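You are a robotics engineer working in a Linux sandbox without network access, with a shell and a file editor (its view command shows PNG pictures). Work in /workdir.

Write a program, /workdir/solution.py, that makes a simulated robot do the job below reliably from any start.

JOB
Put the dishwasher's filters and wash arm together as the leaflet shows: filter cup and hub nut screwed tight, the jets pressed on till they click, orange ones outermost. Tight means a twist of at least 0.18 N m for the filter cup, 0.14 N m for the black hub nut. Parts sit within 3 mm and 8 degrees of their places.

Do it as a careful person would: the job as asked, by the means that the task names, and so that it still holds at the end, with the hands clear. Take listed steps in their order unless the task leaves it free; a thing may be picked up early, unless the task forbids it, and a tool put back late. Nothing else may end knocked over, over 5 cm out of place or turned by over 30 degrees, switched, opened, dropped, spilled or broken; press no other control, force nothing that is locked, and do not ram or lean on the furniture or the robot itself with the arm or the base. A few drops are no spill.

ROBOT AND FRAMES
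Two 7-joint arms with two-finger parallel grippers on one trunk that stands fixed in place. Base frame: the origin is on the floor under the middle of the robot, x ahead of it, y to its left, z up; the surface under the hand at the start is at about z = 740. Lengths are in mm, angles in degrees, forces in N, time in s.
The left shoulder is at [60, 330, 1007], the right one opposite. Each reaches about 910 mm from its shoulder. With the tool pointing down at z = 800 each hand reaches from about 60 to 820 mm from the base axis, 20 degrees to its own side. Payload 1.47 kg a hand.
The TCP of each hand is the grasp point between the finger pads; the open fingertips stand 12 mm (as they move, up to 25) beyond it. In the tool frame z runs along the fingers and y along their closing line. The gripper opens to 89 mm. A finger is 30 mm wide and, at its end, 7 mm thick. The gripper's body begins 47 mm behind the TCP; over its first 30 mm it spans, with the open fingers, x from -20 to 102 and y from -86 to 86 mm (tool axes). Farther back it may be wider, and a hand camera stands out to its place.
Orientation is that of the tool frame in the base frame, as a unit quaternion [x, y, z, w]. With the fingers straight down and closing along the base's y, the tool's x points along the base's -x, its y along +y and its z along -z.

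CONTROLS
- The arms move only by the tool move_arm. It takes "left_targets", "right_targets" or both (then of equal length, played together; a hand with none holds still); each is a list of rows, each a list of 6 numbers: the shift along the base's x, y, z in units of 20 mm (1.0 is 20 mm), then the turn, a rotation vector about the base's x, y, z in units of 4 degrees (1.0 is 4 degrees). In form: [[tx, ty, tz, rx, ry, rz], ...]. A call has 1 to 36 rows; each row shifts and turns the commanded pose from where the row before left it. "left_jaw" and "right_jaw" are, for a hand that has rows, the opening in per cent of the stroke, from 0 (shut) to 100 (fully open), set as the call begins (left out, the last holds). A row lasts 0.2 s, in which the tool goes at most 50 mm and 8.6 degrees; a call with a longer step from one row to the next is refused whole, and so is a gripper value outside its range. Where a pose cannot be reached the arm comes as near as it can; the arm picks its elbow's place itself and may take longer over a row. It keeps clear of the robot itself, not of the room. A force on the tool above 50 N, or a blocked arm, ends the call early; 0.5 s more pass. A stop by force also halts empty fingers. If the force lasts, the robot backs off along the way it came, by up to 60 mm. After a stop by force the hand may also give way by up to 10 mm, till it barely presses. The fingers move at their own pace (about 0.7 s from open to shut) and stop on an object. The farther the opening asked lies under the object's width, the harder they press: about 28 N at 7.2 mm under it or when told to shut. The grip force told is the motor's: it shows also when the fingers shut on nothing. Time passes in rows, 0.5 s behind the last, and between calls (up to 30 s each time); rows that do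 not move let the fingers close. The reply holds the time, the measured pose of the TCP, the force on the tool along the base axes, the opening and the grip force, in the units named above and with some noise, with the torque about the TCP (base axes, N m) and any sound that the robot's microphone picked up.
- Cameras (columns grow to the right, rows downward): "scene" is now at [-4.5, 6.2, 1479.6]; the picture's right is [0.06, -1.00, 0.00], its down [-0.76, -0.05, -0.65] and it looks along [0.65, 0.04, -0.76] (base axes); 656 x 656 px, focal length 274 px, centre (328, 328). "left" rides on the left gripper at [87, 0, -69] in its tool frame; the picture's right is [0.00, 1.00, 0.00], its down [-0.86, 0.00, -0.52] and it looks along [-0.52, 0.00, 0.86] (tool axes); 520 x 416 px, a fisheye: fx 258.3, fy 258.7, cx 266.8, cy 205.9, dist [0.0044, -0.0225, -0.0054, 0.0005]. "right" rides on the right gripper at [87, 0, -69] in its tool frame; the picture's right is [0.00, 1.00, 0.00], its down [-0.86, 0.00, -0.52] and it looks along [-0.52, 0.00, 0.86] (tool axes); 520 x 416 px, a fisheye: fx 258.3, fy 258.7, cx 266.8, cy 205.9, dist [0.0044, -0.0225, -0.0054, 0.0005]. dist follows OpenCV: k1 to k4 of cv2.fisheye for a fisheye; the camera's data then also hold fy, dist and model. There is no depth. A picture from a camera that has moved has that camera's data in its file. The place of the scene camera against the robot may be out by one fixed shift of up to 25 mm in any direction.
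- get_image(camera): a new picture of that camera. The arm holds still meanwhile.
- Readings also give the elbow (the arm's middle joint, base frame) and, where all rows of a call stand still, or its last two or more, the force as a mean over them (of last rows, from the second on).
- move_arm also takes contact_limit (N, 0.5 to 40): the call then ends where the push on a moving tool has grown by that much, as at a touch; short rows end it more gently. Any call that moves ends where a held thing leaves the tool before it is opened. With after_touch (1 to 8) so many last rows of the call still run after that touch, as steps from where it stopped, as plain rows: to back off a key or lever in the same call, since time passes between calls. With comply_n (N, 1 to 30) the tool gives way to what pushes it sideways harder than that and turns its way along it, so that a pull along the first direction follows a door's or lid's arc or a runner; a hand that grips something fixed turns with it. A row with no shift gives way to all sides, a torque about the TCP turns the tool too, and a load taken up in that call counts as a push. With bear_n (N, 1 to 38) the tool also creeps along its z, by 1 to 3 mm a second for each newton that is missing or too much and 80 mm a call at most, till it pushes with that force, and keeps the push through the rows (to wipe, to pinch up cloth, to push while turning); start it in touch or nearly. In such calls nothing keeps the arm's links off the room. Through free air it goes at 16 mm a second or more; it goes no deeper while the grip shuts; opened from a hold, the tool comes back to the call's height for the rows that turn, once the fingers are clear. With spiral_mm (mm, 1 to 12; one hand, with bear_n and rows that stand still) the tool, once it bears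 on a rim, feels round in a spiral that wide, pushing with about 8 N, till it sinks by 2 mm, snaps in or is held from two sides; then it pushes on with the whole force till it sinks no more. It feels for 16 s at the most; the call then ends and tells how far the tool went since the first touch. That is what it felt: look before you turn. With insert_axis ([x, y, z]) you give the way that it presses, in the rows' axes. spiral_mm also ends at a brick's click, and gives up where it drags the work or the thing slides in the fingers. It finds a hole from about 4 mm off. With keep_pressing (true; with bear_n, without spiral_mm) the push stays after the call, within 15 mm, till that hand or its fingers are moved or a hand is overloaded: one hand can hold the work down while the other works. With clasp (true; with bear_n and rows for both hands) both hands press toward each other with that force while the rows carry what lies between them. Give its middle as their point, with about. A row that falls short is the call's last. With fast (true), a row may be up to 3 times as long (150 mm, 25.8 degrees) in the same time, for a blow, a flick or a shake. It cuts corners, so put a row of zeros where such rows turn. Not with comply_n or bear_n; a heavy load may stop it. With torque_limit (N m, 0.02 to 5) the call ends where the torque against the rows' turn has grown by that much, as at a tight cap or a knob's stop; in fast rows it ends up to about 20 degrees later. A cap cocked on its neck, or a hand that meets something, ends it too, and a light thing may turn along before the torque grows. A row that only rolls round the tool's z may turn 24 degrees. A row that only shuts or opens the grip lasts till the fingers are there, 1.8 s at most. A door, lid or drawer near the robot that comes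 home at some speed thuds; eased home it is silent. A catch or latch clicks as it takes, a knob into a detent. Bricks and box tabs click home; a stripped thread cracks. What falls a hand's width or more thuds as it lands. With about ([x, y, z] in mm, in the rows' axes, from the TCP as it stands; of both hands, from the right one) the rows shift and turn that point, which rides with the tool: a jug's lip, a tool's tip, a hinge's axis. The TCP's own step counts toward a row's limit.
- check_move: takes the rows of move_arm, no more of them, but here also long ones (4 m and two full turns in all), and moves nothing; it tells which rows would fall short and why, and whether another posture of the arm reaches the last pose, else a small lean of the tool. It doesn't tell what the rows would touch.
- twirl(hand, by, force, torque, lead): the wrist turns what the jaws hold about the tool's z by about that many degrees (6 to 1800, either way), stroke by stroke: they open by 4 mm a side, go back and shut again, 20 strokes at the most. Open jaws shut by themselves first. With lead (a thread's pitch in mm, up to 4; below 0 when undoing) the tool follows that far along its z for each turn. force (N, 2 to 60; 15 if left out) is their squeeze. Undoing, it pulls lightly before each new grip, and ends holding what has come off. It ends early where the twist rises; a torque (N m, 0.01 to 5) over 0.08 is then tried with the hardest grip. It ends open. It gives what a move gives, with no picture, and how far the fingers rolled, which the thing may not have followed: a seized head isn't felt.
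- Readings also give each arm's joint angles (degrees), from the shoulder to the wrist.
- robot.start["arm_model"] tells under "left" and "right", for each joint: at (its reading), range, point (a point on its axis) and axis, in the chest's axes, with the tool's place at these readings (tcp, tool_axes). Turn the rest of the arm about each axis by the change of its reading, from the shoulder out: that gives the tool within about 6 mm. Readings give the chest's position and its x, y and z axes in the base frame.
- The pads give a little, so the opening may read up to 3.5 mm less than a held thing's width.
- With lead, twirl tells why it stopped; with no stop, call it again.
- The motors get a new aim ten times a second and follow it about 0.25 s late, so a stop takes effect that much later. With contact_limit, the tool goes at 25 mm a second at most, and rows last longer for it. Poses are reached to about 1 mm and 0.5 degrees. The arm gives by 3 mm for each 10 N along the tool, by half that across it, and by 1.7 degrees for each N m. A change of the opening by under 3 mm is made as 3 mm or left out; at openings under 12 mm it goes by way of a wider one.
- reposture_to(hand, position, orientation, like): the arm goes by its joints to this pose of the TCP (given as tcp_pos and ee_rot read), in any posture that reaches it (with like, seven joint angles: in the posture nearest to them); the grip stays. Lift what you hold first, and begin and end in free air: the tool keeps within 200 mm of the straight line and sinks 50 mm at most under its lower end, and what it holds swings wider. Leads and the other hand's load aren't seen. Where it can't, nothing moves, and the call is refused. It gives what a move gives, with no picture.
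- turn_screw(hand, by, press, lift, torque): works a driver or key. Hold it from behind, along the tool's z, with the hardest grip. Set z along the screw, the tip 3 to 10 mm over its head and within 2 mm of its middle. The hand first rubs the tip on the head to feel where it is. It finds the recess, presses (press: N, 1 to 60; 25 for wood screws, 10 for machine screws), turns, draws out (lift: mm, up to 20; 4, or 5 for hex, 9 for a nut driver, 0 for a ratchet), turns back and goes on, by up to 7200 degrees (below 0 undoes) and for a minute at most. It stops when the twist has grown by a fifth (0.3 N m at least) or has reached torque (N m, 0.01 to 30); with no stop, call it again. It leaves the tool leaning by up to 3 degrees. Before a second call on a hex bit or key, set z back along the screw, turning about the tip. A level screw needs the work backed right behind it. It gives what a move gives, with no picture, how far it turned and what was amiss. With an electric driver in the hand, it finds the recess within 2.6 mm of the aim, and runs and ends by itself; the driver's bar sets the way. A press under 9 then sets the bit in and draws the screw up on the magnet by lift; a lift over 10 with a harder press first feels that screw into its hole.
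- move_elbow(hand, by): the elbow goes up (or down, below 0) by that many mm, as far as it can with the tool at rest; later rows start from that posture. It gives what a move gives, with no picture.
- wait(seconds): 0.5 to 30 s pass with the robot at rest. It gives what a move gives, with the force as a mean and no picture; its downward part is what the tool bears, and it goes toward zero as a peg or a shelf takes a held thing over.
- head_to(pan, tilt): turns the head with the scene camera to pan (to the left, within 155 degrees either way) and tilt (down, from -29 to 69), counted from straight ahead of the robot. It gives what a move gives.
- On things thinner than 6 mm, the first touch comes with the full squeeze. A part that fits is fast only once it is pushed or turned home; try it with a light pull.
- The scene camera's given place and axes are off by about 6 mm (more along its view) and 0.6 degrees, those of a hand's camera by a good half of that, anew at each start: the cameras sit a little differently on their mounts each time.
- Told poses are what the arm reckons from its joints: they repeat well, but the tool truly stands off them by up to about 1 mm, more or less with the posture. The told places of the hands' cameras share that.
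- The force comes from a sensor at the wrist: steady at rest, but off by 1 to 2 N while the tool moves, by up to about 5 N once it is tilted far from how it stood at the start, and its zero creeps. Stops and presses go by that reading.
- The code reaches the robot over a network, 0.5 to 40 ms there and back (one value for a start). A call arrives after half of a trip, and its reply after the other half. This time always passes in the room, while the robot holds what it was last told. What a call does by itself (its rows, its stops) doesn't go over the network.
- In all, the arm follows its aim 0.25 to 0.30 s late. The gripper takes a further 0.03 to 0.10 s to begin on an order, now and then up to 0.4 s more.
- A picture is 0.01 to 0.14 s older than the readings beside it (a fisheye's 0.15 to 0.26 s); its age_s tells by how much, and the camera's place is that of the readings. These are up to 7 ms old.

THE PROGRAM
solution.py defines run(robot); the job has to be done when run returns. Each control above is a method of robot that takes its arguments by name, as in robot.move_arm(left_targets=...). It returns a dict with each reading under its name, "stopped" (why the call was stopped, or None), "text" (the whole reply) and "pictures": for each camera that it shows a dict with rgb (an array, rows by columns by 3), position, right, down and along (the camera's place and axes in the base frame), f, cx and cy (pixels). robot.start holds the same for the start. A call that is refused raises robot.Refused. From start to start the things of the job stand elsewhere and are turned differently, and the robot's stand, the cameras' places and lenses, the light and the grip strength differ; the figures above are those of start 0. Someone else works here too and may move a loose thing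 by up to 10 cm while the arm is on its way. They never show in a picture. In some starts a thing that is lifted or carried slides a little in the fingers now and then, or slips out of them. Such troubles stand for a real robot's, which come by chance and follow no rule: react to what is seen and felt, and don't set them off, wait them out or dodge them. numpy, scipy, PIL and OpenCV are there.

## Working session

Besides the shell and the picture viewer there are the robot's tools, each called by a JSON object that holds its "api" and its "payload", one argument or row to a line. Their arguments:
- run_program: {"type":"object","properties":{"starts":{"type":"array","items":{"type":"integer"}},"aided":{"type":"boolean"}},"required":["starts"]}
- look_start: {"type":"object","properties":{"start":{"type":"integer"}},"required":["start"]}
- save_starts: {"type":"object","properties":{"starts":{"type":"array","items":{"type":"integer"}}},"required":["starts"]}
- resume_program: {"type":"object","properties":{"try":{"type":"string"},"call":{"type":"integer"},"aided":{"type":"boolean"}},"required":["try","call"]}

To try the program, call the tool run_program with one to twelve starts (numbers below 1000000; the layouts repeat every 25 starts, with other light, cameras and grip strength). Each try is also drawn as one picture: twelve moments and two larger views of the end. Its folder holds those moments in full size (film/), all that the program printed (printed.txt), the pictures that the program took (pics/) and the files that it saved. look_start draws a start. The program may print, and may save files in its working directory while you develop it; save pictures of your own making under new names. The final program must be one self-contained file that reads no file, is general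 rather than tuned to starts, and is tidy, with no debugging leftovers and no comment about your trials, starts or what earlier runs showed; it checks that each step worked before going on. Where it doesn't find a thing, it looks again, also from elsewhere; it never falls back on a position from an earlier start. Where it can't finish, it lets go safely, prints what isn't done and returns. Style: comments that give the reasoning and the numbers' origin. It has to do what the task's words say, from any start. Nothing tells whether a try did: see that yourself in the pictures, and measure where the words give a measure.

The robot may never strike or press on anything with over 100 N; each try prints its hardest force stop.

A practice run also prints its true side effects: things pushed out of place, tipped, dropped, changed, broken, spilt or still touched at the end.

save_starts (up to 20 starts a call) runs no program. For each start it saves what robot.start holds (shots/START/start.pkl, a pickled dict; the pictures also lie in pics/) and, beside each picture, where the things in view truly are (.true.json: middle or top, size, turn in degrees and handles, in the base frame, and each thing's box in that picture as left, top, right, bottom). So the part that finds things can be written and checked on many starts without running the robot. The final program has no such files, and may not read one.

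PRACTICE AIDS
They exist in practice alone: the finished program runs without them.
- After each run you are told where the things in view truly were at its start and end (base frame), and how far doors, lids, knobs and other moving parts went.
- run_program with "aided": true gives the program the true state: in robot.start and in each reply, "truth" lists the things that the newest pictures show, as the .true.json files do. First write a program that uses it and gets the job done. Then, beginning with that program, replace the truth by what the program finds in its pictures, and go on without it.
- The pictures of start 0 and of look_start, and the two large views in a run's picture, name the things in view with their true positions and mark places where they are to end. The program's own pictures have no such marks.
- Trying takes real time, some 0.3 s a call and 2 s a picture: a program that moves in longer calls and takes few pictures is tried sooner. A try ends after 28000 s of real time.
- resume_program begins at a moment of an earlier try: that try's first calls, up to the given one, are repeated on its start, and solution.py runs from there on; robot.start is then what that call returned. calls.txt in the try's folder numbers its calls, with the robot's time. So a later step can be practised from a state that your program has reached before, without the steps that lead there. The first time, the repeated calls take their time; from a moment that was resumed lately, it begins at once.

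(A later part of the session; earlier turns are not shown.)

```bash
cd /workdir; cat src/e_plan.py src/c_vision.py
```

```text
# ---------------------------------------------------------------- planning

# Where a part is taken: the place along its x, the height of the fingertips and of the
# top of the gripped faces above its foot, and its width there.
Hold = collections.namedtuple("Hold", "x tips top width")
HOLDS = {SUMP: Hold(SPINDLE, 53, 74, 24.6), SCREEN: Hold(TAB, 4.5, 20, 36), CUP: Hold(0, 31.5, 40, 47),
         STRAINER: Hold(0, 17.8, 28.7, 7.4), RING: Hold(0, 1.5, 8.4, 27.5), WASH_ARM: Hold(0, 2.5, 14, 44),
         NUT: Hold(0, 3.5, 18.5, 31.8), YELLOW_JET: Hold(0, 4, 14.6, 17.8), ORANGE_JET: Hold(0, 4, 14.6, 21.8)}
ARM_ENDS = [Hold(x, 1.5, 14, 26.6) for x in (120, -120)]  # for drawing it in from afar
OPENING = 12  # the jaws open this much wider than the part

Grasp = collections.namedtuple("Grasp", "cost hand hold T")


def tool_at(T, hold, turn, lean=0, bearing=0):
    """The tool's pose for taking a part at T; None if it leans too far to pinch it."""
    tips = T @ pose(hold.x, 0, hold.tips, turn)
    frame = pose(yaw=bearing, pitch=-lean) @ pose(yaw=yaw_of(tips) - bearing, pitch=180)
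    dip = abs(frame[2, :2]) @ [15, (hold.width + OPENING) / 2 + 7]  # of the tips' lowest corner
    if hold.tips + dip + abs(frame[2, 1]) * hold.width / 2 > hold.top - 3.5:
        return None
    return pose(*tips[:3, 3] + [0, 0, dip]) @ frame @ pose(z=-fingertip(hold.width))


def turns_of(kind):
    """The ways of holding it: across a tab or bar from either side, a round part anyhow."""
    return range(0, 360, 180 if kind.period and kind is not SUMP else 15)


def strain(hand, T, width, points, rise=APPROACH):
    """How awkward it is for the hand to work at T: about 0 to 3, inf if it cannot."""
    room = hand.room(T, width, points)
    joints = hand.arm.solve(T) if room > 3 else None
    if joints is None or hand.arm.solve(raised(T, rise)) is None:
        return math.inf
    stretch = hand.arm.stretch(T[:3, 3])
    wrist = max(0, abs(joints[6]) - 120) / 60 + max(0, abs(joints[4]) - 30) / 30
    return max(0, 15 - room) / 6 + wrist + max(0, stretch - 550, 350 - stretch) / 150


def best_grasp(hand, kind, T, points, turns=None, lean=0, hold=None):
    hold, grasps = hold or HOLDS[kind], [Grasp(math.inf, hand, hold, None)]
    for turn in turns or turns_of(kind):
        P = tool_at(T, hold, turn, lean, hand.arm.bearing(T[:3, 3]))
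        if P is not None:
            askew = 10 * abs(P[2, 1])  # leaning sideways, the fingers would cock the part
            grasps.append(Grasp(strain(hand, P, hold.width + OPENING, points) + askew, hand, hold, P))
    return min(grasps, key=lambda grasp: grasp.cost)


def any_grasp(hands, thing, points):
    """The best grasp by either hand, leaning no more than the reach calls for."""
    holds = [HOLDS[thing.kind]] + (ARM_ENDS if thing.kind is WASH_ARM else [])
    for lean in range(0, 29, 4):
        grasp = min((best_grasp(hand, thing.kind, thing.T, points, lean=lean, hold=hold)
                     for hand in hands for hold in holds), key=lambda g: g.cost + abs(g.hold.x) / 100)
        if grasp.cost < math.inf:
            return grasp
    raise Trouble(f"neither hand can take the {thing.kind.name} where it is")


# The gripper's body keeps 15 mm over the table between these leans; the first lowers the camera.
LEANS = (10, -62)


def righting_grasp(hands, thing, points):
    """A grasp across a fallen part, with its top toward the camera: leaning back then raises that."""
    kind, grasps = thing.kind, []
    hold = Hold(0, 0, 0, 2 * kind.radius)
    x, y, z = thing.T[:3, 2]
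    for yaw in range(0, 360, 15) if z < -0.99 else math.degrees(math.atan2(-y, -x)) + np.array([0, -9, 9]):
        # The part lies 7 mm from the pads' corner that will end lowest.
        T = tool(*apply(thing.T, kind.waist), yaw, LEANS[0]) @ pose(8)
        corner = apply(T, [15, 0, fingertip(hold.width)])[2]
        T = T @ pose(z=(kind.lowest(thing.T) + 1.5 - corner) / T[2, 2])
        askew = 3 * abs(T[:2, 1] @ [x, y])
        grasps += [Grasp(strain(hand, T, hold.width + OPENING, points) + askew, hand, hold, T) for hand in hands]
    return min(grasps, key=lambda grasp: grasp.cost)


def free_turning(hand, T, width, points):
    """How far the tool at T can turn clockwise, and the other way, in steps of 5 degrees."""
    def reach(way):
        for turn in range(5, 185, 5):
            P = T @ pose(yaw=way * turn)  # the tool's z points down
            joints = hand.arm.solve(P)
            if joints is None or abs(joints[6] - start[6]) > turn + 20 or hand.room(P, width, points) < 3:
                return turn - 5
        return 180

    start = hand.arm.solve(T)
    return reach(1), reach(-1)


# ---------------------------------------------------------------- seeing

class Camera:
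    """What has been learned about one hand camera."""

    def __init__(self):
        self.mount = np.eye(4)  # its true place, seen from its told place
        self.table = np.zeros(3)  # the table's colour in its pictures


class View:
    """One picture from a hand that was at T with its jaws that wide."""

    def __init__(self, camera, picture, T, width):
        self.camera, self.lens, self.T, self.width = camera, picture, T, width
        self.told = np.eye(4)
        self.told[:3, :3] = np.transpose([picture[axis] for axis in ("right", "down", "along")])
        self.told[:3, 3] = apply(T, [87, 0, -69])
        self.rgb = picture["rgb"].astype(np.float32)
        # Blank out the lens's dark rim, the gripper's body and the fingers.
        self.open = np.zeros(self.rgb.shape[:2], np.uint8)
        cv2.circle(self.open, (round(picture["cx"]), round(picture["cy"])), 245, 1, -1)
        self.open[:6] = self.open[360:] = 0
        for box in finger_boxes(width):
            corners = self.project(apply(T, list(itertools.product(*zip(*box)))))
            cv2.fillConvexPoly(self.open, cv2.convexHull(corners.round().astype(np.int32)), 0)
        self.open = cv2.erode(self.open, np.ones((5, 5)))

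    @property
    def pose(self):
        return self.told @ self.camera.mount

    def project(self, points):
        x, y, z = apply(inv(self.pose), points).T
        off_axis = np.hypot(x, y) + 1e-9
        angle = np.arctan2(off_axis, z)
        scale = angle * np.polyval([*self.lens["dist"][::-1], 1], angle ** 2) / off_axis
        return np.c_[self.lens["cx"] + self.lens["f"] * scale * x, self.lens["cy"] + self.lens["fy"] * scale * y]

    @staticmethod
    def pick(image, pixels):
        """The image's values at these pixels; beyond its border, those of the border."""
        u, v = np.clip(pixels.round(), 0, np.array(image.shape[1::-1]) - 1).astype(int).T
        return image[v, u]

    def shades(self):
        r, g, b = np.log(cv2.GaussianBlur(self.rgb, (0, 0), 0.9) + 4).transpose(2, 0, 1)
        return np.dstack([r - g, b - g, (r + g + b) / 3])

    def labels(self):
        """The nearest of SHADES for each pixel. Brightness counts little: shadows change it."""
        shades = self.shades() - self.camera.table
        return np.argmin([(shades - shade[1:]) ** 2 @ [1, 1, 0.02] for shade in SHADES], 0)

    def shows(self, colours, pixels):
        return np.array([shade[0] in colours for shade in SHADES])[self.pick(self.labels, pixels)]

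    def contrast(self):
        """The picture with its colour tripled: a grey part and the table are equally bright."""
        grey = self.rgb.mean(2, keepdims=True)
        return grey + 3 * (self.rgb - grey)

    def is_open(self, points):
        x, y, z = apply(inv(self.T), points).T
        between = (abs(x) < 30) & (abs(y) < self.width / 2 + 1) & (abs(z - 15) < 25)  # in front of the pads
        return between | (self.pick(self.open, self.project(points)) > 0)

    def clear_edges(self, thing, others):
        """The thing's edges in plain view: points, tangents, and the pixels free around each."""
        eye = self.pose[:3, 3]
        points, tangents, itself = thing.kind.edges(apply(inv(thing.T), eye))
        world = apply(thing.T, points)
        free, met = np.full((2, len(points)), np.inf)
        for other in others:
            if other.kind is not LEAFLET and apart(other.T, thing.T) < other.kind.radius + thing.kind.radius + 90:
                met = np.minimum(met, other.entry(eye, world))
                rivals = apply(other.T, other.kind.edges(apply(inv(other.T), eye))[0])
                rivals = rivals[thing.entry(eye, rivals) > 0.99]
                free = np.minimum(free, cdist(self.project(world), self.project(rivals)).min(1, initial=np.inf))
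        # An outline against the part itself has no contrast, and one far off is a blur.
        keep = (met > 0.99) & ((met < itself) | (itself == np.inf)) & (norm(world - eye, axis=1) < 520)
        keep &= self.is_open(world)
        return points[keep], tangents[keep], free[keep]

    def match_edges(self, T, points, tangents, reach):
        """Seek the strongest edge within `reach` pixels across each edge of a part at T.

        Gives the points that have one, the pixels where it lies and its normals.
        """
        pixels = self.project(apply(T, points))
        along = self.project(apply(T, points + 0.1 * tangents)) - pixels
        along /= norm(along, axis=1)[:, None]
        across = along[:, ::-1] * [1, -1]
        steps = np.arange(-reach - 4, reach + 4.1, 0.5)  # 4 more pixels for the smoothing
        lines = pixels[:, None] + steps[:, None] * across[:, None]
        profiles = np.mean([cv2.remap(self.contrast, (lines + k * along[:, None]).astype(np.float32), None,
                                      cv2.INTER_LINEAR) for k in (-1, 0, 1)], 0)
        slopes = norm(ndimage.gaussian_filter1d(profiles, 2.2, axis=1, order=1), axis=2)
        best = slopes[:, 8:-8].argmax(1) + 8
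        before, peak, after = (slopes[np.arange(len(best)), best + k] for k in (-1, 0, 1))
        good = (peak > np.maximum(before, after)) & (peak > 2.5)  # 2.5 lies above the grain
        shift = steps[best] + 0.25 * (before - after) / np.minimum(before - 2 * peak + after, -1e-9)
        return points[good], (pixels + shift[:, None] * across)[good], across[good]


ON_TABLE = [5, 5, 0.7, 0, 0, 20]  # the told height of a hand is good to about 0.7 mm
GOOD_FIT = 0.5  # a true fit meets 0.7 to 0.95 of its edges, a false one about 0.2


def fit(things, views, slack, reaches=(8, 5, 3, 2, 2), others=(), camera=None):
    """Move the things till their edges lie on those in the views.

    `slack` tells how far each may go: along x, y, z and about them, in base axes.
    A camera, if given, has its mount fitted too. Gives the share of edges met.
    """
    count = 6 * len(things)
    slacks = np.r_[np.tile(slack, len(things)), [5, 5, 5, 1, 1, 1] if camera else [0] * 6] + 1e-4
    gone = np.zeros(count + 6)
    edges = [(view, i, thing, *view.clear_edges(thing, others)) for view in views for i, thing in enumerate(things)]
    for reach in reaches:
        misses, slopes, tried = [np.zeros(0)], [np.zeros((0, count + 6))], 0
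        for view, i, thing, points, tangents, free in edges:
            alone = free > reach + 4  # else another part's edge would be taken for this one
            if not alone.any():
                continue
            tried += alone.sum()
            points, pixels, across = view.match_edges(thing.T, points[alone], tangents[alone], reach)
            world, eye = apply(thing.T, points), view.pose
            misses.append(((view.project(world) - pixels) * across).sum(1))
            pull = np.transpose([((view.project(world + step) - pixels) * across).sum(1) - misses[-1]
                                 for step in 0.01 * np.eye(3)]) / 0.01
            slope = np.zeros((len(points), count + 6))
            slope[:, 6 * i:6 * i + 6] = np.c_[pull, np.radians(np.cross(world - thing.T[:3, 3], pull))]
            slope[:, count:] = -np.c_[pull @ eye[:3, :3], np.radians(np.cross(world - eye[:3, 3], pull)) @ eye[:3, :3]]
            slopes.append(slope)
        misses, slopes, step = np.concatenate(misses), np.vstack(slopes), np.zeros(count + 6)
        for scale in (reach / 2, reach / 4, reach / 6):  # edges far off are other things' edges
            weights = 1 / (1 + ((misses + slopes @ step) / max(scale, 0.4)) ** 2)
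            step = np.linalg.solve(slopes.T * weights @ slopes + np.diag(slacks ** -2.0),
                                   -slopes.T @ (weights * misses) - gone / slacks ** 2)
        gone += step
        for i, thing in enumerate(things):
            thing.T = stepped(thing.T, step[6 * i:6 * i + 6])
        if camera:
            camera.mount = camera.mount @ nudge(step[count:])
    return (abs(misses + slopes @ step) < 0.8).sum() / max(tried, 12)


CELL = 3.0
XS, YS = np.arange(90, 1150, CELL), np.arange(-800, 850, CELL)


def plan_view(views, z, *palettes):
    """For each palette, a map of the share of views that show it at height z."""
    sums = np.zeros((len(palettes) + 1, len(XS), len(YS)), np.float32)
    for view in views:
        x, y, height = view.pose[:3, 3] - [0, 0, z]
        slant = np.hypot(*np.ix_(XS - x, YS - y)) / height
        i, j = np.nonzero(slant < 1.7)  # flatter than 30 degrees shows too little
        pixels = view.project(np.c_[XS[i], YS[j], np.full(len(i), z)])
        weight = view.pick(view.open, pixels) / (1 + slant[i, j] ** 2) ** 2
        sums[:, i, j] += [weight] + [weight * view.shows(colours, pixels) for colours in palettes]
    return sums[1:] / (sums[0] + 0.01)


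def stamp(outline, size):
    """The outline filled in on a patch of map cells."""
    patch = np.zeros((2 * size + 1, 2 * size + 1), np.uint8)
    corners = (outline[:, 1::-1] / CELL + size) * 16
    return cv2.fillConvexPoly(patch, corners.round().astype(np.int32), 1, shift=4)


def candidates(kind, views, colours, known=()):
    """Poses on the table, best first, where these colours have the part's outline."""
    main = kind.blocks[0]
    own, bare = plan_view(views, TABLE + main.top, colours, ["table"])
    size = int(kind.radius / CELL) + 6
    best, yaws = np.zeros_like(own), np.zeros_like(own)
    for yaw in range(-20, 21) if kind is LEAFLET else range(0, 180 if kind.radius > 30 else 1, 4):
        face = stamp(apply(pose(yaw=yaw), at_height(main.outline, 0)), size)
        around = cv2.dilate(face, np.ones((9, 9))) - cv2.dilate(face, np.ones((3, 3)))
        if kind is LEAFLET:
            around[size + 12:] = 0  # no table shows behind it
        score = cv2.filter2D(own, -1, face / face.sum()) * cv2.filter2D(bare, -1, around / around.sum())
        yaws[score > best] = yaw
        best = np.maximum(best, score)
    peaks = np.argwhere((best == ndimage.maximum_filter(best, 7)) & (best > 0.25))
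    found = [pose(XS[i], YS[j], TABLE, yaws[i, j]) for i, j in sorted(peaks, key=lambda p: -best[tuple(p)])]
    return [T for T in found if not any(thing.covers(T[:3, 3], 3) for thing in known)]


def lying(kind, T, tilt):
    """The poses on the table in which the part, tilted so far, could make the patch of colour at T."""
    yaws = range(0, 360, 30) if tilt % 180 else [0]
    spins = range(0, kind.period or 1, 180 if kind.radius > 30 else 45 if tilt else 15)
    for yaw, spin in itertools.product(yaws, spins):
        turned = pose(yaw=yaw_of(T) + yaw, pitch=tilt) @ pose(yaw=spin)
        middle = apply(turned, kind.skin).mean(0) * bool(tilt)
        yield pose(*T[:2, 3] - middle[:2], TABLE - kind.lowest(turned)) @ turned


def identify(kind, T, views, others):
    """The best fit of a part near T, upright or fallen over, and the share of its edges that it meets."""
    def rate(P):
        thing = Thing(kind, P)
        share = fit([thing], views, ON_TABLE, others=others)
        edges = sum(len(view.clear_edges(thing, others)[0]) for view in views)
        return (share - 0.4) * edges, share, thing  # edges met speak for a pose, the rest against it

    def best(tilts):
        return max((rate(P) for tilt in tilts for P in lying(kind, T, tilt)), key=lambda rated: rated[0])

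    if kind.tilts:
        views = sorted(views, key=lambda view: norm((view.pose - T)[:3, 3]))[:6]
    _, share, thing = best([0] + [tilt for tilt in kind.tilts if tilt == 180])
    if kind.tilts and share < 0.7:
        _, share, thing = best([0, *kind.tilts])
    return share, thing


def find(kind, views, known, guesses=()):
    """A part of this kind that lies on the table and is none of the known things."""
    for T in [*guesses, *candidates(kind, views, kind.colours, known)[:3]]:
        share, thing = identify(kind, T, views, known)
        if share > GOOD_FIT:
            return thing
    return None
```

```bash
cd /workdir; cat src/a_geom.py src/b_parts.py; cat dev/hooks.py
```

```text
"""Put the dishwasher's wash arm unit together in the leaflet's order.

Lengths are in mm, angles in degrees, forces in N; a pose is a 4x4 matrix.
"""
import collections
import functools
import itertools
import math

import cv2
import numpy as np
from numpy.linalg import inv, norm
from scipy import ndimage
from scipy.spatial.distance import cdist
from scipy.spatial.transform import Rotation

TABLE = 740.0  # height of the table top, as the task gives it


class Trouble(Exception):
    """A step did not go as planned; the text says what was seen or felt."""


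class Lost(Trouble):
    """Something is not where it was, so the table has to be looked over again."""


# ---------------------------------------------------------------- geometry

def pose(x=0.0, y=0.0, z=0.0, yaw=0.0, pitch=0.0):
    """A frame at (x, y, z), turned about z and then about its own y."""
    c, s = math.cos(math.radians(yaw)), math.sin(math.radians(yaw))
    cp, sp = math.cos(math.radians(pitch)), math.sin(math.radians(pitch))
    return np.array([[c * cp, -s, c * sp, x], [s * cp, c, s * sp, y],
                     [-sp, 0, cp, z], [0, 0, 0, 1.0]])


def tool(x, y, z, yaw=0.0, lean=0.0):
    """Fingers down, leaning toward the bearing `yaw`, the camera behind them."""
    return pose(x, y, z, yaw, 180 - lean)


def nudge(six):
    """The pose made of a shift and a rotation vector."""
    T = np.eye(4)
    T[:3, :3] = cv2.Rodrigues(np.radians(np.array(six[3:], float)))[0]
    T[:3, 3] = six[:3]
    return T


def step_between(A, B):
    """Shift and rotation vector, in base axes, that lead from pose A to pose B."""
    turn = Rotation.from_matrix(B[:3, :3] @ A[:3, :3].T).as_rotvec(degrees=True)
    return np.r_[B[:3, 3] - A[:3, 3], turn]


def stepped(T, step):
    """The pose that such a step leads to."""
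    origin = pose(*T[:3, 3])
    return origin @ nudge(step) @ inv(origin) @ T


def apply(T, points):
    return np.asarray(points, float) @ T[:3, :3].T + T[:3, 3]


def raised(T, dz):
    return pose(z=dz) @ T


def yaw_of(T):
    """Read from the y axis, which stays level when a tool leans."""
    return math.degrees(math.atan2(-T[0, 1], T[1, 1]))


def tilt_of(T):
    return math.degrees(math.acos(np.clip(T[2, 2], -1, 1)))


def wrap(angle, period=360):
    return (angle + period / 2) % period - period / 2


def apart(A, B):
    """Level distance between two poses."""
    return norm(A[:2, 3] - B[:2, 3])



# ---------------------------------------------------------------- the parts

def circle(radius, x=0.0):
    """Corners of a 32-gon whose sides touch the circle."""
    angles = np.linspace(0, 2 * np.pi, 32, endpoint=False)
    return np.c_[np.cos(angles), np.sin(angles)] * radius / np.cos(np.pi / 32) + [x, 0]


def mirrored(quarter, x=0.0):
    """An outline from its first quarter, with a corner every 5 mm or less."""
    half = np.vstack([quarter, np.array(quarter)[::-1] * [-1, 1]])
    corners = np.vstack([half, -half]) + [x, 0]
    return np.vstack([np.linspace(a, b, math.ceil(norm(b - a) / 5), endpoint=False)
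                      for a, b in zip(corners, np.roll(corners, -1, 0))])


def rounded(a, b):
    """The sump's outline: a superellipse of the fourth degree."""
    ways = circle(1)
    ways = np.vstack([np.linspace(p, q, 3, endpoint=False) for p, q in zip(ways, np.roll(ways, -1, 0))])
    return ways / norm(ways / [a, b], 4, axis=1)[:, None]


class Prism:
    """An upright convex block. Only `sharp` ones are drawn well enough to measure by."""

    def __init__(self, outline, bottom, top, sharp=True):
        self.outline, self.bottom, self.top, self.sharp = outline, bottom, top, sharp
        sides = np.roll(outline, -1, 0) - outline
        self.middles = outline + sides / 2
        self.along = np.c_[sides, np.zeros(len(sides))] / norm(sides, axis=1)[:, None]
        self.normals = np.vstack([np.cross(self.along, [0, 0, 1]), [0, 0, 1], [0, 0, -1]])
        self.offsets = np.r_[(self.normals[:-2, :2] * outline).sum(1), top, -bottom]
        self.box = ([*outline.min(0), bottom], [*outline.max(0), top])

    def silhouette(self, eye):
        """Points, and their tangents, where a face seen from `eye` meets a hidden one."""
        *sides, top, bottom = self.normals @ eye > self.offsets
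        sides = np.array(sides)
        points = [at_height(self.middles[sides != top], self.top),
                  at_height(self.middles[sides != bottom], self.bottom)]
        tangents = [self.along[sides != top], self.along[sides != bottom]]
        flanks = self.outline[sides != np.roll(sides, 1)]
        for z in np.arange(self.bottom + 3, self.top - 2, 3):
            points.append(at_height(flanks, z))
            tangents.append(np.tile([0, 0, 1], (len(flanks), 1)))
        return np.vstack(points), np.vstack(tangents)

    def skin(self):
        """Points on the walls and the top, too close for a fingertip to fit between."""
        low, high = self.outline.min(0), self.outline.max(0)
        grid = np.mgrid[low[0] + 4:high[0]:8, low[1] + 4:high[1]:8].reshape(2, -1).T
        grid = grid[(grid @ self.normals[:-2, :2].T < self.offsets[:-2]).all(1)]
        walls = [at_height(self.outline, z) for z in [*np.arange(self.top, self.bottom, -14), self.bottom]]
        return np.vstack(walls + [at_height(grid, self.top)])

    def entry(self, eye, points):
        """Where each ray from `eye` enters the block: 1 is at its point, inf is never."""
        slope = (points - eye) @ self.normals.T + 1e-12
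        share = (self.offsets - 0.05 - self.normals @ eye) / slope
        first = np.where(slope < 0, share, -np.inf).max(1)
        last = np.where(slope > 0, share, np.inf).min(1)
        return np.where((first < last) & (last > 0), first, np.inf)


def at_height(outline, z):
    return np.c_[outline, np.full(len(outline), float(z))]


# Colours as (log R/G, log B/G, log brightness) less the table's own: that takes out
# a camera's colour cast and exposure. Measured in the hand cameras' pictures.
SHADES = [("table", 0, 0, 0), ("table", 0.02, -0.07, -0.4), ("black", 0.16, 0.1, -0.9),
          ("grey", 0.14, 0.11, -0.2), ("white", 0.15, 0.08, 0.5), ("blue", -0.32, 0.65, -0.5),
          ("green", -0.45, -0.25, -0.5), ("yellow", 0.33, -0.87, 0), ("orange", 0.84, -0.5, -0.27)]


class Kind:
    """What a part looks like. The first block is its main one; holes go through that."""

    def __init__(self, name, colours, blocks, holes=(), period=0, rims=(), tilts=()):
        self.name, self.colours, self.blocks = name, colours.split(), blocks
        self.holes = [Prism(hole, blocks[0].bottom, blocks[0].top) for hole in holes]
        self.rims = self.holes + list(rims)  # top outlines that stand out by their shading
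        self.period = period  # the turn after which it looks the same; 0 if it is round
        self.tilts = tilts  # the angles from upright at which it can lie after a fall
        self.waist = np.array([0, 0, (blocks[0].bottom + blocks[0].top) / 2])
        self.skin = np.vstack([block.skin() for block in blocks])
        self.boxes = [block.box for block in blocks]
        self.radius = norm(self.skin[:, :2], axis=1).max()

    def lowest(self, T):
        return apply(T, self.skin)[:, 2].min()

    def entry(self, eye, points):
        return np.min([block.entry(eye, points) for block in self.blocks], 0)

    def edges(self, eye):
        """The outline and rims seen from `eye`: points, tangents, and how far behind each
        point the ray meets the part again (inf for rims, which stand out even then)."""
        found = [block.silhouette(eye) + (False,) for block in self.blocks if block.sharp]
        found += [(at_height(rim.middles, rim.top), rim.along, True) for rim in self.rims]
        points, tangents = (np.vstack([f[i] for f in found]) for i in (0, 1))
        rim = np.concatenate([np.full(len(f[0]), f[2]) for f in found])
        entry = self.entry(eye, points)
        shown = entry > 0.99
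        return points[shown], tangents[shown], np.where(rim, np.inf, entry)[shown]


# Sizes were measured by fitting these blocks to close pictures from all sides.
# The origin is under the middle of each part; the sump's x points to its spout.
WELL, SPINDLE, TAB = -37.0, 15.0, 53.3
INNER_PEG, OUTER_PEG = 61.8, 115.7
SUMP = Kind("sump", "grey black",
            [Prism(rounded(78, 60), 0, 40), Prism(circle(12.3, SPINDLE), 40, 74),
             Prism(circle(7.5, SPINDLE), 74, 98), Prism(circle(6.8, SPINDLE), 98, 112),
             Prism(mirrored([(12, 11)], 88), 5, 30, False)],
            [circle(19.2, WELL)], 360)
SCREEN = Kind("screen", "grey white",
              [Prism(mirrored([(70, 44), (60, 54)]), 0, 2.2), Prism(mirrored([(6, 18)], TAB), 2, 20, False)],
              [circle(20, WELL), circle(13.5, SPINDLE)], 360)
CUP = Kind("filter cup", "white grey", [Prism(circle(24), 28, 40), Prism(circle(18), 0, 28)],
           [circle(15.8)], tilts=(78, 180))
BAR = Prism(mirrored([(14.5, 3.7)]), 16.2, 28.7)
STRAINER = Kind("strainer", "blue", [Prism(circle(20), 14, 16.2), Prism(circle(14), 0, 14), BAR],
                period=180, rims=[BAR], tilts=(67, 143))
RING = Kind("bearing ring", "green", [Prism(circle(13.75), 0.2, 8.4)], tilts=(90,))
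WASH_ARM = Kind("wash arm", "white",
                [Prism(mirrored([(138.6, 7), (132, 12.6), (31.9, 18.6)]), 0, 14),
                 Prism(mirrored([(31.9, 18.6), (14.2, 22)]), 0, 14)]
                + [Prism(circle(3.8, x), 14, 23, False) for x in (INNER_PEG, -INNER_PEG, OUTER_PEG, -OUTER_PEG)],
                [circle(8.3)], 180)
# The bore in its foot tells which way up the nut or a jet lies.
NUT = Kind("hub nut", "black grey", [Prism(circle(15.8), 0.3, 18.4)],
           rims=[Prism(circle(7), 0, 0.3)], tilts=(90, 180))
BORE = Prism(circle(4.5), 0, 0.4)
YELLOW_JET = Kind("yellow jet", "yellow", [Prism(circle(8.75), 0.4, 14.6)], rims=[BORE], tilts=(90, 180))
ORANGE_JET = Kind("orange jet", "orange", [Prism(circle(10.75), 0.4, 14.6)], rims=[BORE], tilts=(90, 180))
# The leaflet is 420 wide and leans back by 20 degrees from its front edge, its origin.
LEAFLET = Kind("leaflet", "white grey black", [Prism(mirrored([(50, 210)], 50), 0, 1)])
LEAFLET.skin = np.array([(x + 0.36 * z, y, z) for z in range(0, 271, 10) for y in range(-215, 216, 10)
                         for x in ((0, 30, 60, 90) if abs(y) == 215 else (0,))])


class Thing:
    def __init__(self, kind, T):
        self.kind, self.T = kind, T

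    def entry(self, eye, points):
        """Where the rays from `eye` meet it. Only the screen is thin enough to see through."""
        eye, points = apply(inv(self.T), eye), apply(inv(self.T), points)
        entry = self.kind.entry(eye, points)
        for hole in self.kind.holes if self.kind is SCREEN else []:
            entry[hole.entry(eye, points) < entry + 1e-6] = np.inf
        return entry

    def covers(self, point, margin):
        """Whether the point lies over or under the thing, or within the margin of it."""
        outline = cv2.convexHull(apply(self.T, self.kind.skin)[:, :2].astype(np.float32))
        return cv2.pointPolygonTest(outline, point[:2].tolist(), True) > -margin

    @property
    def fallen(self):
        return tilt_of(self.T) > 30


def fingertip(width):
    """How far the tips stand beyond the TCP: the fingers swing on links 55 mm long."""
    return math.sqrt(55 ** 2 - (width / 2 - 9) ** 2) - 29.7


def finger_boxes(width):
    """The two fingers as (low corner, high corner) in the tool frame; they thicken upward."""
    tip, half = fingertip(width), width / 2
    boxes = [((-15, half, tip - 15), (15, half + 9, tip)),
             ((-15, half, tip - 45), (15, half + 18, tip - 15)),
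             ((-20, min(half, 25), -47), (20, half + 30, tip - 45))]
    return boxes + [((a[0], -b[1], a[2]), (b[0], -a[1], b[2])) for a, b in boxes]


# The gripper's body as the task gives it, then the camera's holder and the wrist behind it.
HAND_BOXES = [((-20, -86, -77), (102, 86, -47)), ((-50, -90, -130), (115, 90, -77)),
              ((-50, -50, -330), (50, 50, -130))]


def gap(points, T, boxes):
    """The least distance from the points to boxes that are given in the frame T."""
    low, high = np.transpose(boxes, (1, 0, 2))
    local = apply(inv(T), points)
    local = local[((local > low.min(0) - 50) & (local < high.max(0) + 50)).all(1)][:, None]
    return norm(np.maximum(np.maximum(low - local, local - high), 0), axis=2).min(initial=50)


import pickle, time
np.set_printoptions(suppress=True, linewidth=220, precision=2)
_log = open('log.txt', 'w'); _trace = open('trace.txt', 'w'); _state = dict(t=0, n=0, pics=[])
def _fmt(a):
    if isinstance(a, (float, np.floating)): return f'{a:.2f}'
    return str(a)
def note(*a):
    line = f"{_state['t']:6.1f} " + ' '.join(map(_fmt, a))
    for f in (_log, _trace): print(line, file=f, flush=True)
def where(T): return f'({T[0,3]:.1f},{T[1,3]:.1f},{T[2,3]:.1f};{yaw_of(T):.1f})'
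def trace(hand, control, arguments):
    r = hand.reading; _state['t'] = r['t']
    a = {k: (np.round(np.sum(v, 0) * [20, 20, 20, 4, 4, 4], 1).tolist() if k.endswith('targets') else v) for k, v in arguments.items() if k not in ('hand', 'like', 'orientation', 'position')}
    print(f"{r['t']:6.1f}   > {hand.name[0]} {control[:4]} {list(a.values())} {where(hand.pose)} e{(hand.pose - hand.aim)[:3, 3].round(1).tolist()} F{hand.read('ft_force').tolist()} T{hand.read('ft_torque').tolist()} w{hand.width} {(r['stopped'] or '')[:70]} {r.get('heard') or ''}", file=_trace, flush=True)
    if r.get('heard'): note('HEARD', r['heard'])
def trace_press(h): print('         press', h.read('ft_force'), h.read('tcp_pos'), h.heard, file=_trace)
def keep(hand, picture):
    _state['n'] += 1
    print(f"         pic {_state['n']}", file=_trace)
    pickle.dump(dict(hand=hand.name, pic=picture, T=hand.pose, width=hand.width, mount=hand.camera.mount, table=hand.camera.table, held=hand.held and (hand.held.kind.name, hand.held.T), t=_state['t']), open(f"v{_state['n']:03d}.pkl", 'wb'))
_KINDS = {k.name: k for k in [SUMP, LEAFLET] + LOOSE_PARTS}
def checkpoint(job, name, hand=None):
    note('CHECKPOINT', name)
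    if not job.sump: return
    pack = lambda ts: [(t.kind.name, t.T) for t in ts if t]
    pickle.dump(dict(fixed=pack([job.sump, job.leaflet]), loose=pack(job.loose), mounted=pack(job.mounted), fence=job.fence, jets={x: job.mounted.index(t) for x, t in job.jets.items()}, tight=[k.name for k in job.tight], table=job.table,
        cams=[(h.camera.mount, h.camera.table) for h in job.hands], model=job.hands[0].robot.start['arm_model'], t=_state['t'], hand=hand and (job.hands.index(hand), job.loose.index(hand.held), hand.grip)), open(f"cp_{name.split()[-1]}.pkl", 'wb'))
def restore(robot, path):
    d = pickle.load(open(path, 'rb')); robot.start['arm_model'] = d['model']; job = Job(robot)
    un = lambda ts: [Thing(_KINDS[n], T) for n, T in ts]
    job.sump, job.leaflet = un(d['fixed']); job.loose = un(d['loose']); job.mounted = un(d['mounted']); job.fence = d['fence']; job.table = d['table']; job.jets = {x: job.mounted[i] for x, i in d.get('jets', {}).items()}; job.tight = [_KINDS[n] for n in d.get('tight', [])]
    for h, (m, t) in zip(job.hands, d['cams']): h.camera.mount = m; h.camera.table = t
    if d['hand']:
        h = job.active = job.hands[d['hand'][0]]; h.held = job.loose[d['hand'][1]]; h.grip = d['hand'][2]
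    return job
```

{"api": "run_program", "payload": {
  "starts": [9]
}}

```text
start 9: the program crashed; ended at 931 s after 647 calls; force stops 0; side effects: sa cup is still touched; picture: runs/032_start9/film.png
truly, at the start (base frame, mm): dishwasher sump middle [742.0, 103.0, 796.0], turned -31.0 degrees; steel filter screen middle [754.0, 354.0, 750.0], turned 157.0 degrees; blue strainer middle [479.0, 304.0, 754.0], turned 161.0 degrees; green bearing ring middle [567.0, 357.0, 744.0], turned 76.0 degrees; white wash arm middle [682.0, -202.0, 751.0], turned 80.0 degrees; filter cup middle [502.0, 160.0, 760.0], turned 77.0 degrees; black hub nut middle [568.0, 87.0, 749.0], turned 16.0 degrees; yellow jet middle [567.0, 34.0, 747.0], turned 50.0 degrees; yellow jet middle [588.0, -73.0, 747.0], turned -121.0 degrees; orange jet middle [778.0, -166.0, 747.0], turned 32.0 degrees; orange jet middle [489.0, -98.0, 747.0], turned 177.0 degrees
truly, at the end (base frame, mm): dishwasher sump middle [742.0, 103.0, 796.0], turned -31.0 degrees; steel filter screen middle [754.0, 354.0, 750.0], turned 157.0 degrees; blue strainer middle [479.0, 304.0, 754.0], turned 161.0 degrees; green bearing ring middle [567.0, 357.0, 744.0], turned 76.0 degrees; white wash arm middle [682.0, -202.0, 751.0], turned 80.0 degrees; filter cup middle [472.0, 171.0, 792.0], turned -38.0 degrees; black hub nut middle [563.0, 112.0, 756.0], turned 7.0 degrees; yellow jet middle [567.0, 34.0, 747.0], turned 50.0 degrees; yellow jet middle [644.0, -38.0, 747.0], turned -105.0 degrees; orange jet middle [778.0, -166.0, 747.0], turned 32.0 degrees; orange jet middle [490.0, -98.0, 747.0], turned -128.0 degrees
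orange jet toppled to 180: 90 0 
EXP the hub nut is not where it was
yellow jet toppled to 180: 90 0 
filter cup toppled to 78: EXP the right arm refused a move: it found no way there; nothing moved
Traceback (most recent call last):
  File "solution.py", line 1565, in run
    print('EXP', t); note('EXP', t); job.free_hands(); job.take_stock(job.sweep())
                                     ~~~~~~~~~~~~~~^^
  File "solution.py", line 1461, in free_hands
    self.set_down(hand, self.place_for(hand.held, hand, inv(level) @ hand.pose))
    ~~~~~~~~~~~~~^^^^^^^^^^^^^^^^^^^^^^^^^^^^^^^^^^^^^^^^^^^^^^^^^^^^^^^^^^^^^^^
  File "solution.py", line 1088, in set_down
    hand.carry(raised(T, APPROACH))
    ~~~~~~~~~~^^^^^^^^^^^^^^^^^^^^^
  File "solution.py", line 784, in carry
    self.swing(goal)  # back to the posture in which the seat was measured
    ~~~~~~~~~~^^^^^^
  File "solution.py", line 735, in swing
    if self.call("reposture_to", T, hand=self.name, position=T[:3, 3].tolist(), like=self.joints_for(T).tolist(),
       ~~~~~~~~~^^^^^^^^^^^^^^^^^^^^^^^^^^^^^^^^^^^^^^^^^^^^^^^^^^^^^^^^^^^^^^^^^^^^^^^^^^^^^^^^^^^^^^^^^^^^^^^^^
  File "solution.py", line 632, in call
    raise Trouble(f"the {self.name} arm refused a move: {refusal}") from None
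<run_path>.Trouble: the right arm refused a move: it found no way there; nothing moved
```

```bash
cd /workdir; grep -v calibrated runs/032_start9/log.txt | cut -c1-200; tail -12 runs/032_start9/trace.txt | cut -c1-260
```

```text
 158.3 stock [('leaflet', '(876.0,130.0,740.0;-1.0)'), ('sump', '(732.3,108.1,739.7;-31.2)'), ('screen', '(753.5,353.6,740.1;156.5)'), ('wash arm', '(682.3,-203.8,740.1;79.4)'), ('filter cup', '(501.6
 181.9   locate orange jet (489.1,-98.7,740.0;6.0) tilt 0.00 moved 0.33
 181.9 TOPPLE orange jet right (497.8,-104.2,770.6;-24.0)
 191.5   measure orange jet 1 0.97 (489.6,-98.7,740.0;6.1) change [ 0.49  0.04 -0.   -0.   -0.    0.14]
 193.7   taken orange jet width 21.60 off [-0.07 -0.    0.35]
 201.4   carried 29 top 806.75 joints off [-8.  0. 13.  1. -8. -3.  5.]
 220.7   locate orange jet (474.2,-98.4,751.2;-22.6) tilt 90.00 moved 3.96
 231.2   locate orange jet (474.2,-98.4,751.0;-23.1) tilt 90.00 moved 0.08
 231.2 TOPPLE orange jet right (477.8,-104.2,766.5;-53.1)
 236.2   measure orange jet 1 0.72 (475.0,-98.1,751.0;-21.6) change [ 0.85  0.25  0.   -0.   -0.    1.43]
 238.2   taken orange jet width 21.60 off [ 0.09 -0.   -0.18]
 244.0   carried 19 top 803.77 joints off [-8.  0. 10.  0. -5. -4.  3.]
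 262.7   locate orange jet (470.3,-94.7,755.3;-8.5) tilt 180.00 moved 3.53
 273.0   locate orange jet (470.4,-94.7,755.3;-1.8) tilt 180.00 moved 0.13
 273.0 tip up orange jet right 180.00 (470.4,-94.7,755.3;-1.8) to (477.8,-104.2,770.6;-1.8)
 281.0   measure orange jet 1 0.97 (470.0,-94.8,755.3;-1.8) change [-0.38 -0.04 -0.    0.    0.   -0.  ]
 283.0   taken orange jet width 21.60 off [ 0.03 -0.    0.25]
 291.8   carried 34 top 802.35 joints off [-17.   6.  40.   0. -27.  -2.  17.]
 311.6   locate orange jet (475.3,-106.0,750.6;175.4) tilt 90.00 moved 8.05
 322.1   locate orange jet (475.5,-106.2,750.8;176.2) tilt 90.00 moved 0.24
 322.1 tip up orange jet right 90.00 (475.5,-106.2,750.8;176.2) to (477.8,-104.2,766.5;-153.8)
 327.0   measure orange jet 1 0.90 (475.5,-105.5,750.8;176.4) change [ 0.06  0.64 -0.    0.    0.    0.18]
 329.0   taken orange jet width 21.60 off [ 0.05 -0.    0.26]
 336.4   carried 27 top 801.41 joints off [-36.   9.  36.  -1.   3.  -2. -28.]
 357.4   locate orange jet (490.8,-98.6,739.8;30.0) tilt 0.00 moved 1.96
 371.1   locate hub nut (567.7,86.9,739.4;6.7) tilt 0.00 moved 0.25
 371.1 TOPPLE hub nut left (562.9,100.9,774.9;-83.3)
 376.3   measure hub nut 1 0.67 (568.2,86.1,739.4;6.8) change [ 0.52 -0.84  0.   -0.   -0.    0.03]
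 378.5   taken hub nut width 32.00 off [-0.41  0.    0.31]
 386.6   carried 31 top 809.83 joints off [  7.   1. -19.   1.  15.  -4.  -5.]
 406.0   locate hub nut (561.7,120.6,756.2;-83.3) tilt 90.00 moved 4.16
 416.6   locate hub nut (561.6,120.9,755.9;-82.9) tilt 90.00 moved 0.26
 416.6 TOPPLE hub nut left (562.9,100.9,767.5;-82.9)
 421.7   measure hub nut 1 0.45 (561.8,120.6,755.9;-83.1) change [ 0.19 -0.29  0.   -0.    0.   -0.19]
 421.7 EXP the hub nut is not where it was
 622.7 stock [('leaflet', '(876.0,130.0,740.0;-1.0)'), ('sump', '(732.5,108.0,739.2;-31.3)'), ('screen', '(753.6,353.3,740.3;156.5)'), ('wash arm', '(682.2,-203.9,740.4;79.4)'), ('filter cup', '(501.6
 636.1   locate yellow jet (588.1,-74.2,740.0;14.2) tilt 0.00 moved 0.32
 636.1 TOPPLE yellow jet right (595.8,-66.2,768.7;-165.8)
 641.2   measure yellow jet 1 0.90 (588.0,-74.1,740.0;14.2) change [-0.17  0.02 -0.   -0.   -0.   -0.  ]
 643.2   taken yellow jet width 17.90 off [-0.14  0.   -0.47]
 650.4   carried 26 top 802.17 joints off [ 39.  12. -46.   3. -17.   7.  45.]
 675.1   locate yellow jet (617.5,-62.1,748.9;-165.7) tilt 90.00 moved 1.91
 684.7   locate yellow jet (617.7,-62.2,748.7;-165.4) tilt 90.00 moved 0.16
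 684.7 TOPPLE yellow jet right (615.8,-66.2,766.8;-165.4)
 691.5   measure yellow jet 1 0.56 (616.9,-62.4,748.7;-166.1) change [-0.75 -0.23  0.   -0.    0.   -0.69]
 693.5   taken yellow jet width 17.90 off [-0.17  0.   -0.22]
 702.0   carried 33 top 804.20 joints off [ 13.   1. -16.   1.  -4.   2.  14.]
 722.4   locate yellow jet (628.4,-63.8,755.3;8.2) tilt 180.00 moved 4.95
 732.7   locate yellow jet (628.1,-63.7,755.1;6.4) tilt 180.00 moved 0.32
 732.7 tip up yellow jet right 180.00 (628.1,-63.7,755.1;6.4) to (635.8,-66.2,768.7;-143.6)
 737.5   measure yellow jet 1 0.79 (628.1,-63.3,755.1;6.3) change [ 0.07  0.36 -0.    0.   -0.   -0.01]
 739.5   taken yellow jet width 17.90 off [-0.01 -0.   -0.02]
 746.6   carried 26 top 819.11 joints off [ 16.   2. -19.  -2.  -4.  -4.  16.]
 771.1   locate yellow jet (639.4,-64.7,749.1;36.4) tilt 90.00 moved 5.69
 781.7   locate yellow jet (639.5,-64.9,749.2;38.1) tilt 90.00 moved 0.18
 781.7 tip up yellow jet right 90.00 (639.5,-64.9,749.2;38.1) to (635.8,-46.2,766.8;-141.9)
 788.6   measure yellow jet 1 1.00 (639.6,-65.0,749.2;36.9) change [ 0.11 -0.05 -0.    0.   -0.   -1.17]
 790.8   taken yellow jet width 17.90 off [ 0.29 -0.   -0.14]
 799.5   carried 34 top 810.92 joints off [-14.   1.  17.   1.   5.   3. -15.]
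 824.0   locate yellow jet (644.2,-39.6,739.6;40.7) tilt 0.00 moved 2.94
 841.5   locate filter cup (502.1,159.3,739.8;64.3) tilt 0.00 moved 0.51
 841.5 TOPPLE filter cup left (511.1,169.1,780.9;154.3)
 848.4   measure filter cup 1 0.68 (502.1,159.1,739.8;64.4) change [ 0.03 -0.18 -0.    0.   -0.    0.12]
 851.4   taken filter cup width 46.70 off [0.08 0.   0.46]
 860.1   carried 34 top 823.86 joints off [-9.  0.  9.  0.  1.  1. -6.]
 880.5   locate filter cup (547.0,151.6,757.7;153.4) tilt 78.00 moved 1.02
 899.2   locate filter cup (547.8,150.7,758.1;152.7) tilt 78.00 moved 1.20
 899.2 tip up filter cup right 78.00 (547.8,150.7,758.1;152.7) to (471.1,169.1,784.4;-117.3)
 909.2   measure filter cup 1 0.70 (548.3,151.1,758.1;152.9) change [ 0.54  0.43 -0.   -0.   -0.    0.24]
 911.8   taken filter cup width 46.70 off [-0.35  0.   -0.06]
 918.9   carried 26 top 816.70 joints off [ -59.   67.   88.    6. -124.  -81.   46.]
 918.9 EXP the right arm refused a move: it found no way there; nothing moved
 930.9   carried 54 top 816.72 joints off [ -58.   60.   83.    7. -126.  -78.   53.]
         pic 166
 909.2   measure filter cup 1 0.70 (548.3,151.1,758.1;152.9) change [ 0.54  0.43 -0.   -0.   -0.    0.24]
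 910.8   > r move [[0.0, 0.0, 0.0, 0.0, 0.0, 0.0], 0.0] (510.2,169.6,767.1;-27.5) e[-0.5, -0.2, -0.1] F[0.0, -0.2, 0.6] T[0.04, 0.01, 0.01] w46.7  
 911.8   > r wait [0.5] (510.2,169.6,767.1;-27.5) e[-0.5, -0.2, -0.1] F[0.0, -0.2, 0.7] T[0.03, 0.0, 0.01] w46.7  
 911.8   taken filter cup width 46.70 off [-0.35  0.   -0.06]
 913.1   > r move [[-0.5, -0.2, 29.9, 0.0, -0.3, -0.2]] (509.9,169.1,797.2;-27.7) e[-0.3, -0.5, 0.1] F[-0.1, -0.2, -0.1] T[0.03, 0.0, 0.0] w46.7  
 918.9   > r move [[-39.1, -0.5, 17.3, 58.9, 53.1, -80.9]] (471.0,168.6,814.8;-117.2) e[-0.1, -0.5, 0.4] F[0.2, -0.3, -0.5] T[0.03, -0.01, 0.05] w46.7  
 918.9   carried 26 top 816.70 joints off [ -59.   67.   88.    6. -124.  -81.   46.]
 918.9 EXP the right arm refused a move: it found no way there; nothing moved
 926.7   > r move [[-165.2, -87.6, -0.1, -33.4, 15.9, 21.4]] (305.9,81.2,814.1;-98.4) e[-0.0, -0.3, -0.3] F[0.5, -0.2, -0.3] T[0.03, 0.07, 0.02] w46.7  
 930.9   > r move [[167.2, 91.4, 0.3, 29.7, -21.5, -21.5]] (473.1,172.2,814.1;-117.1) e[-0.1, -0.8, -0.6] F[0.2, -0.5, -0.3] T[0.01, 0.0, 0.05] w46.7  
 930.9   carried 54 top 816.72 joints off [ -58.   60.   83.    7. -126.  -78.   53.]
```

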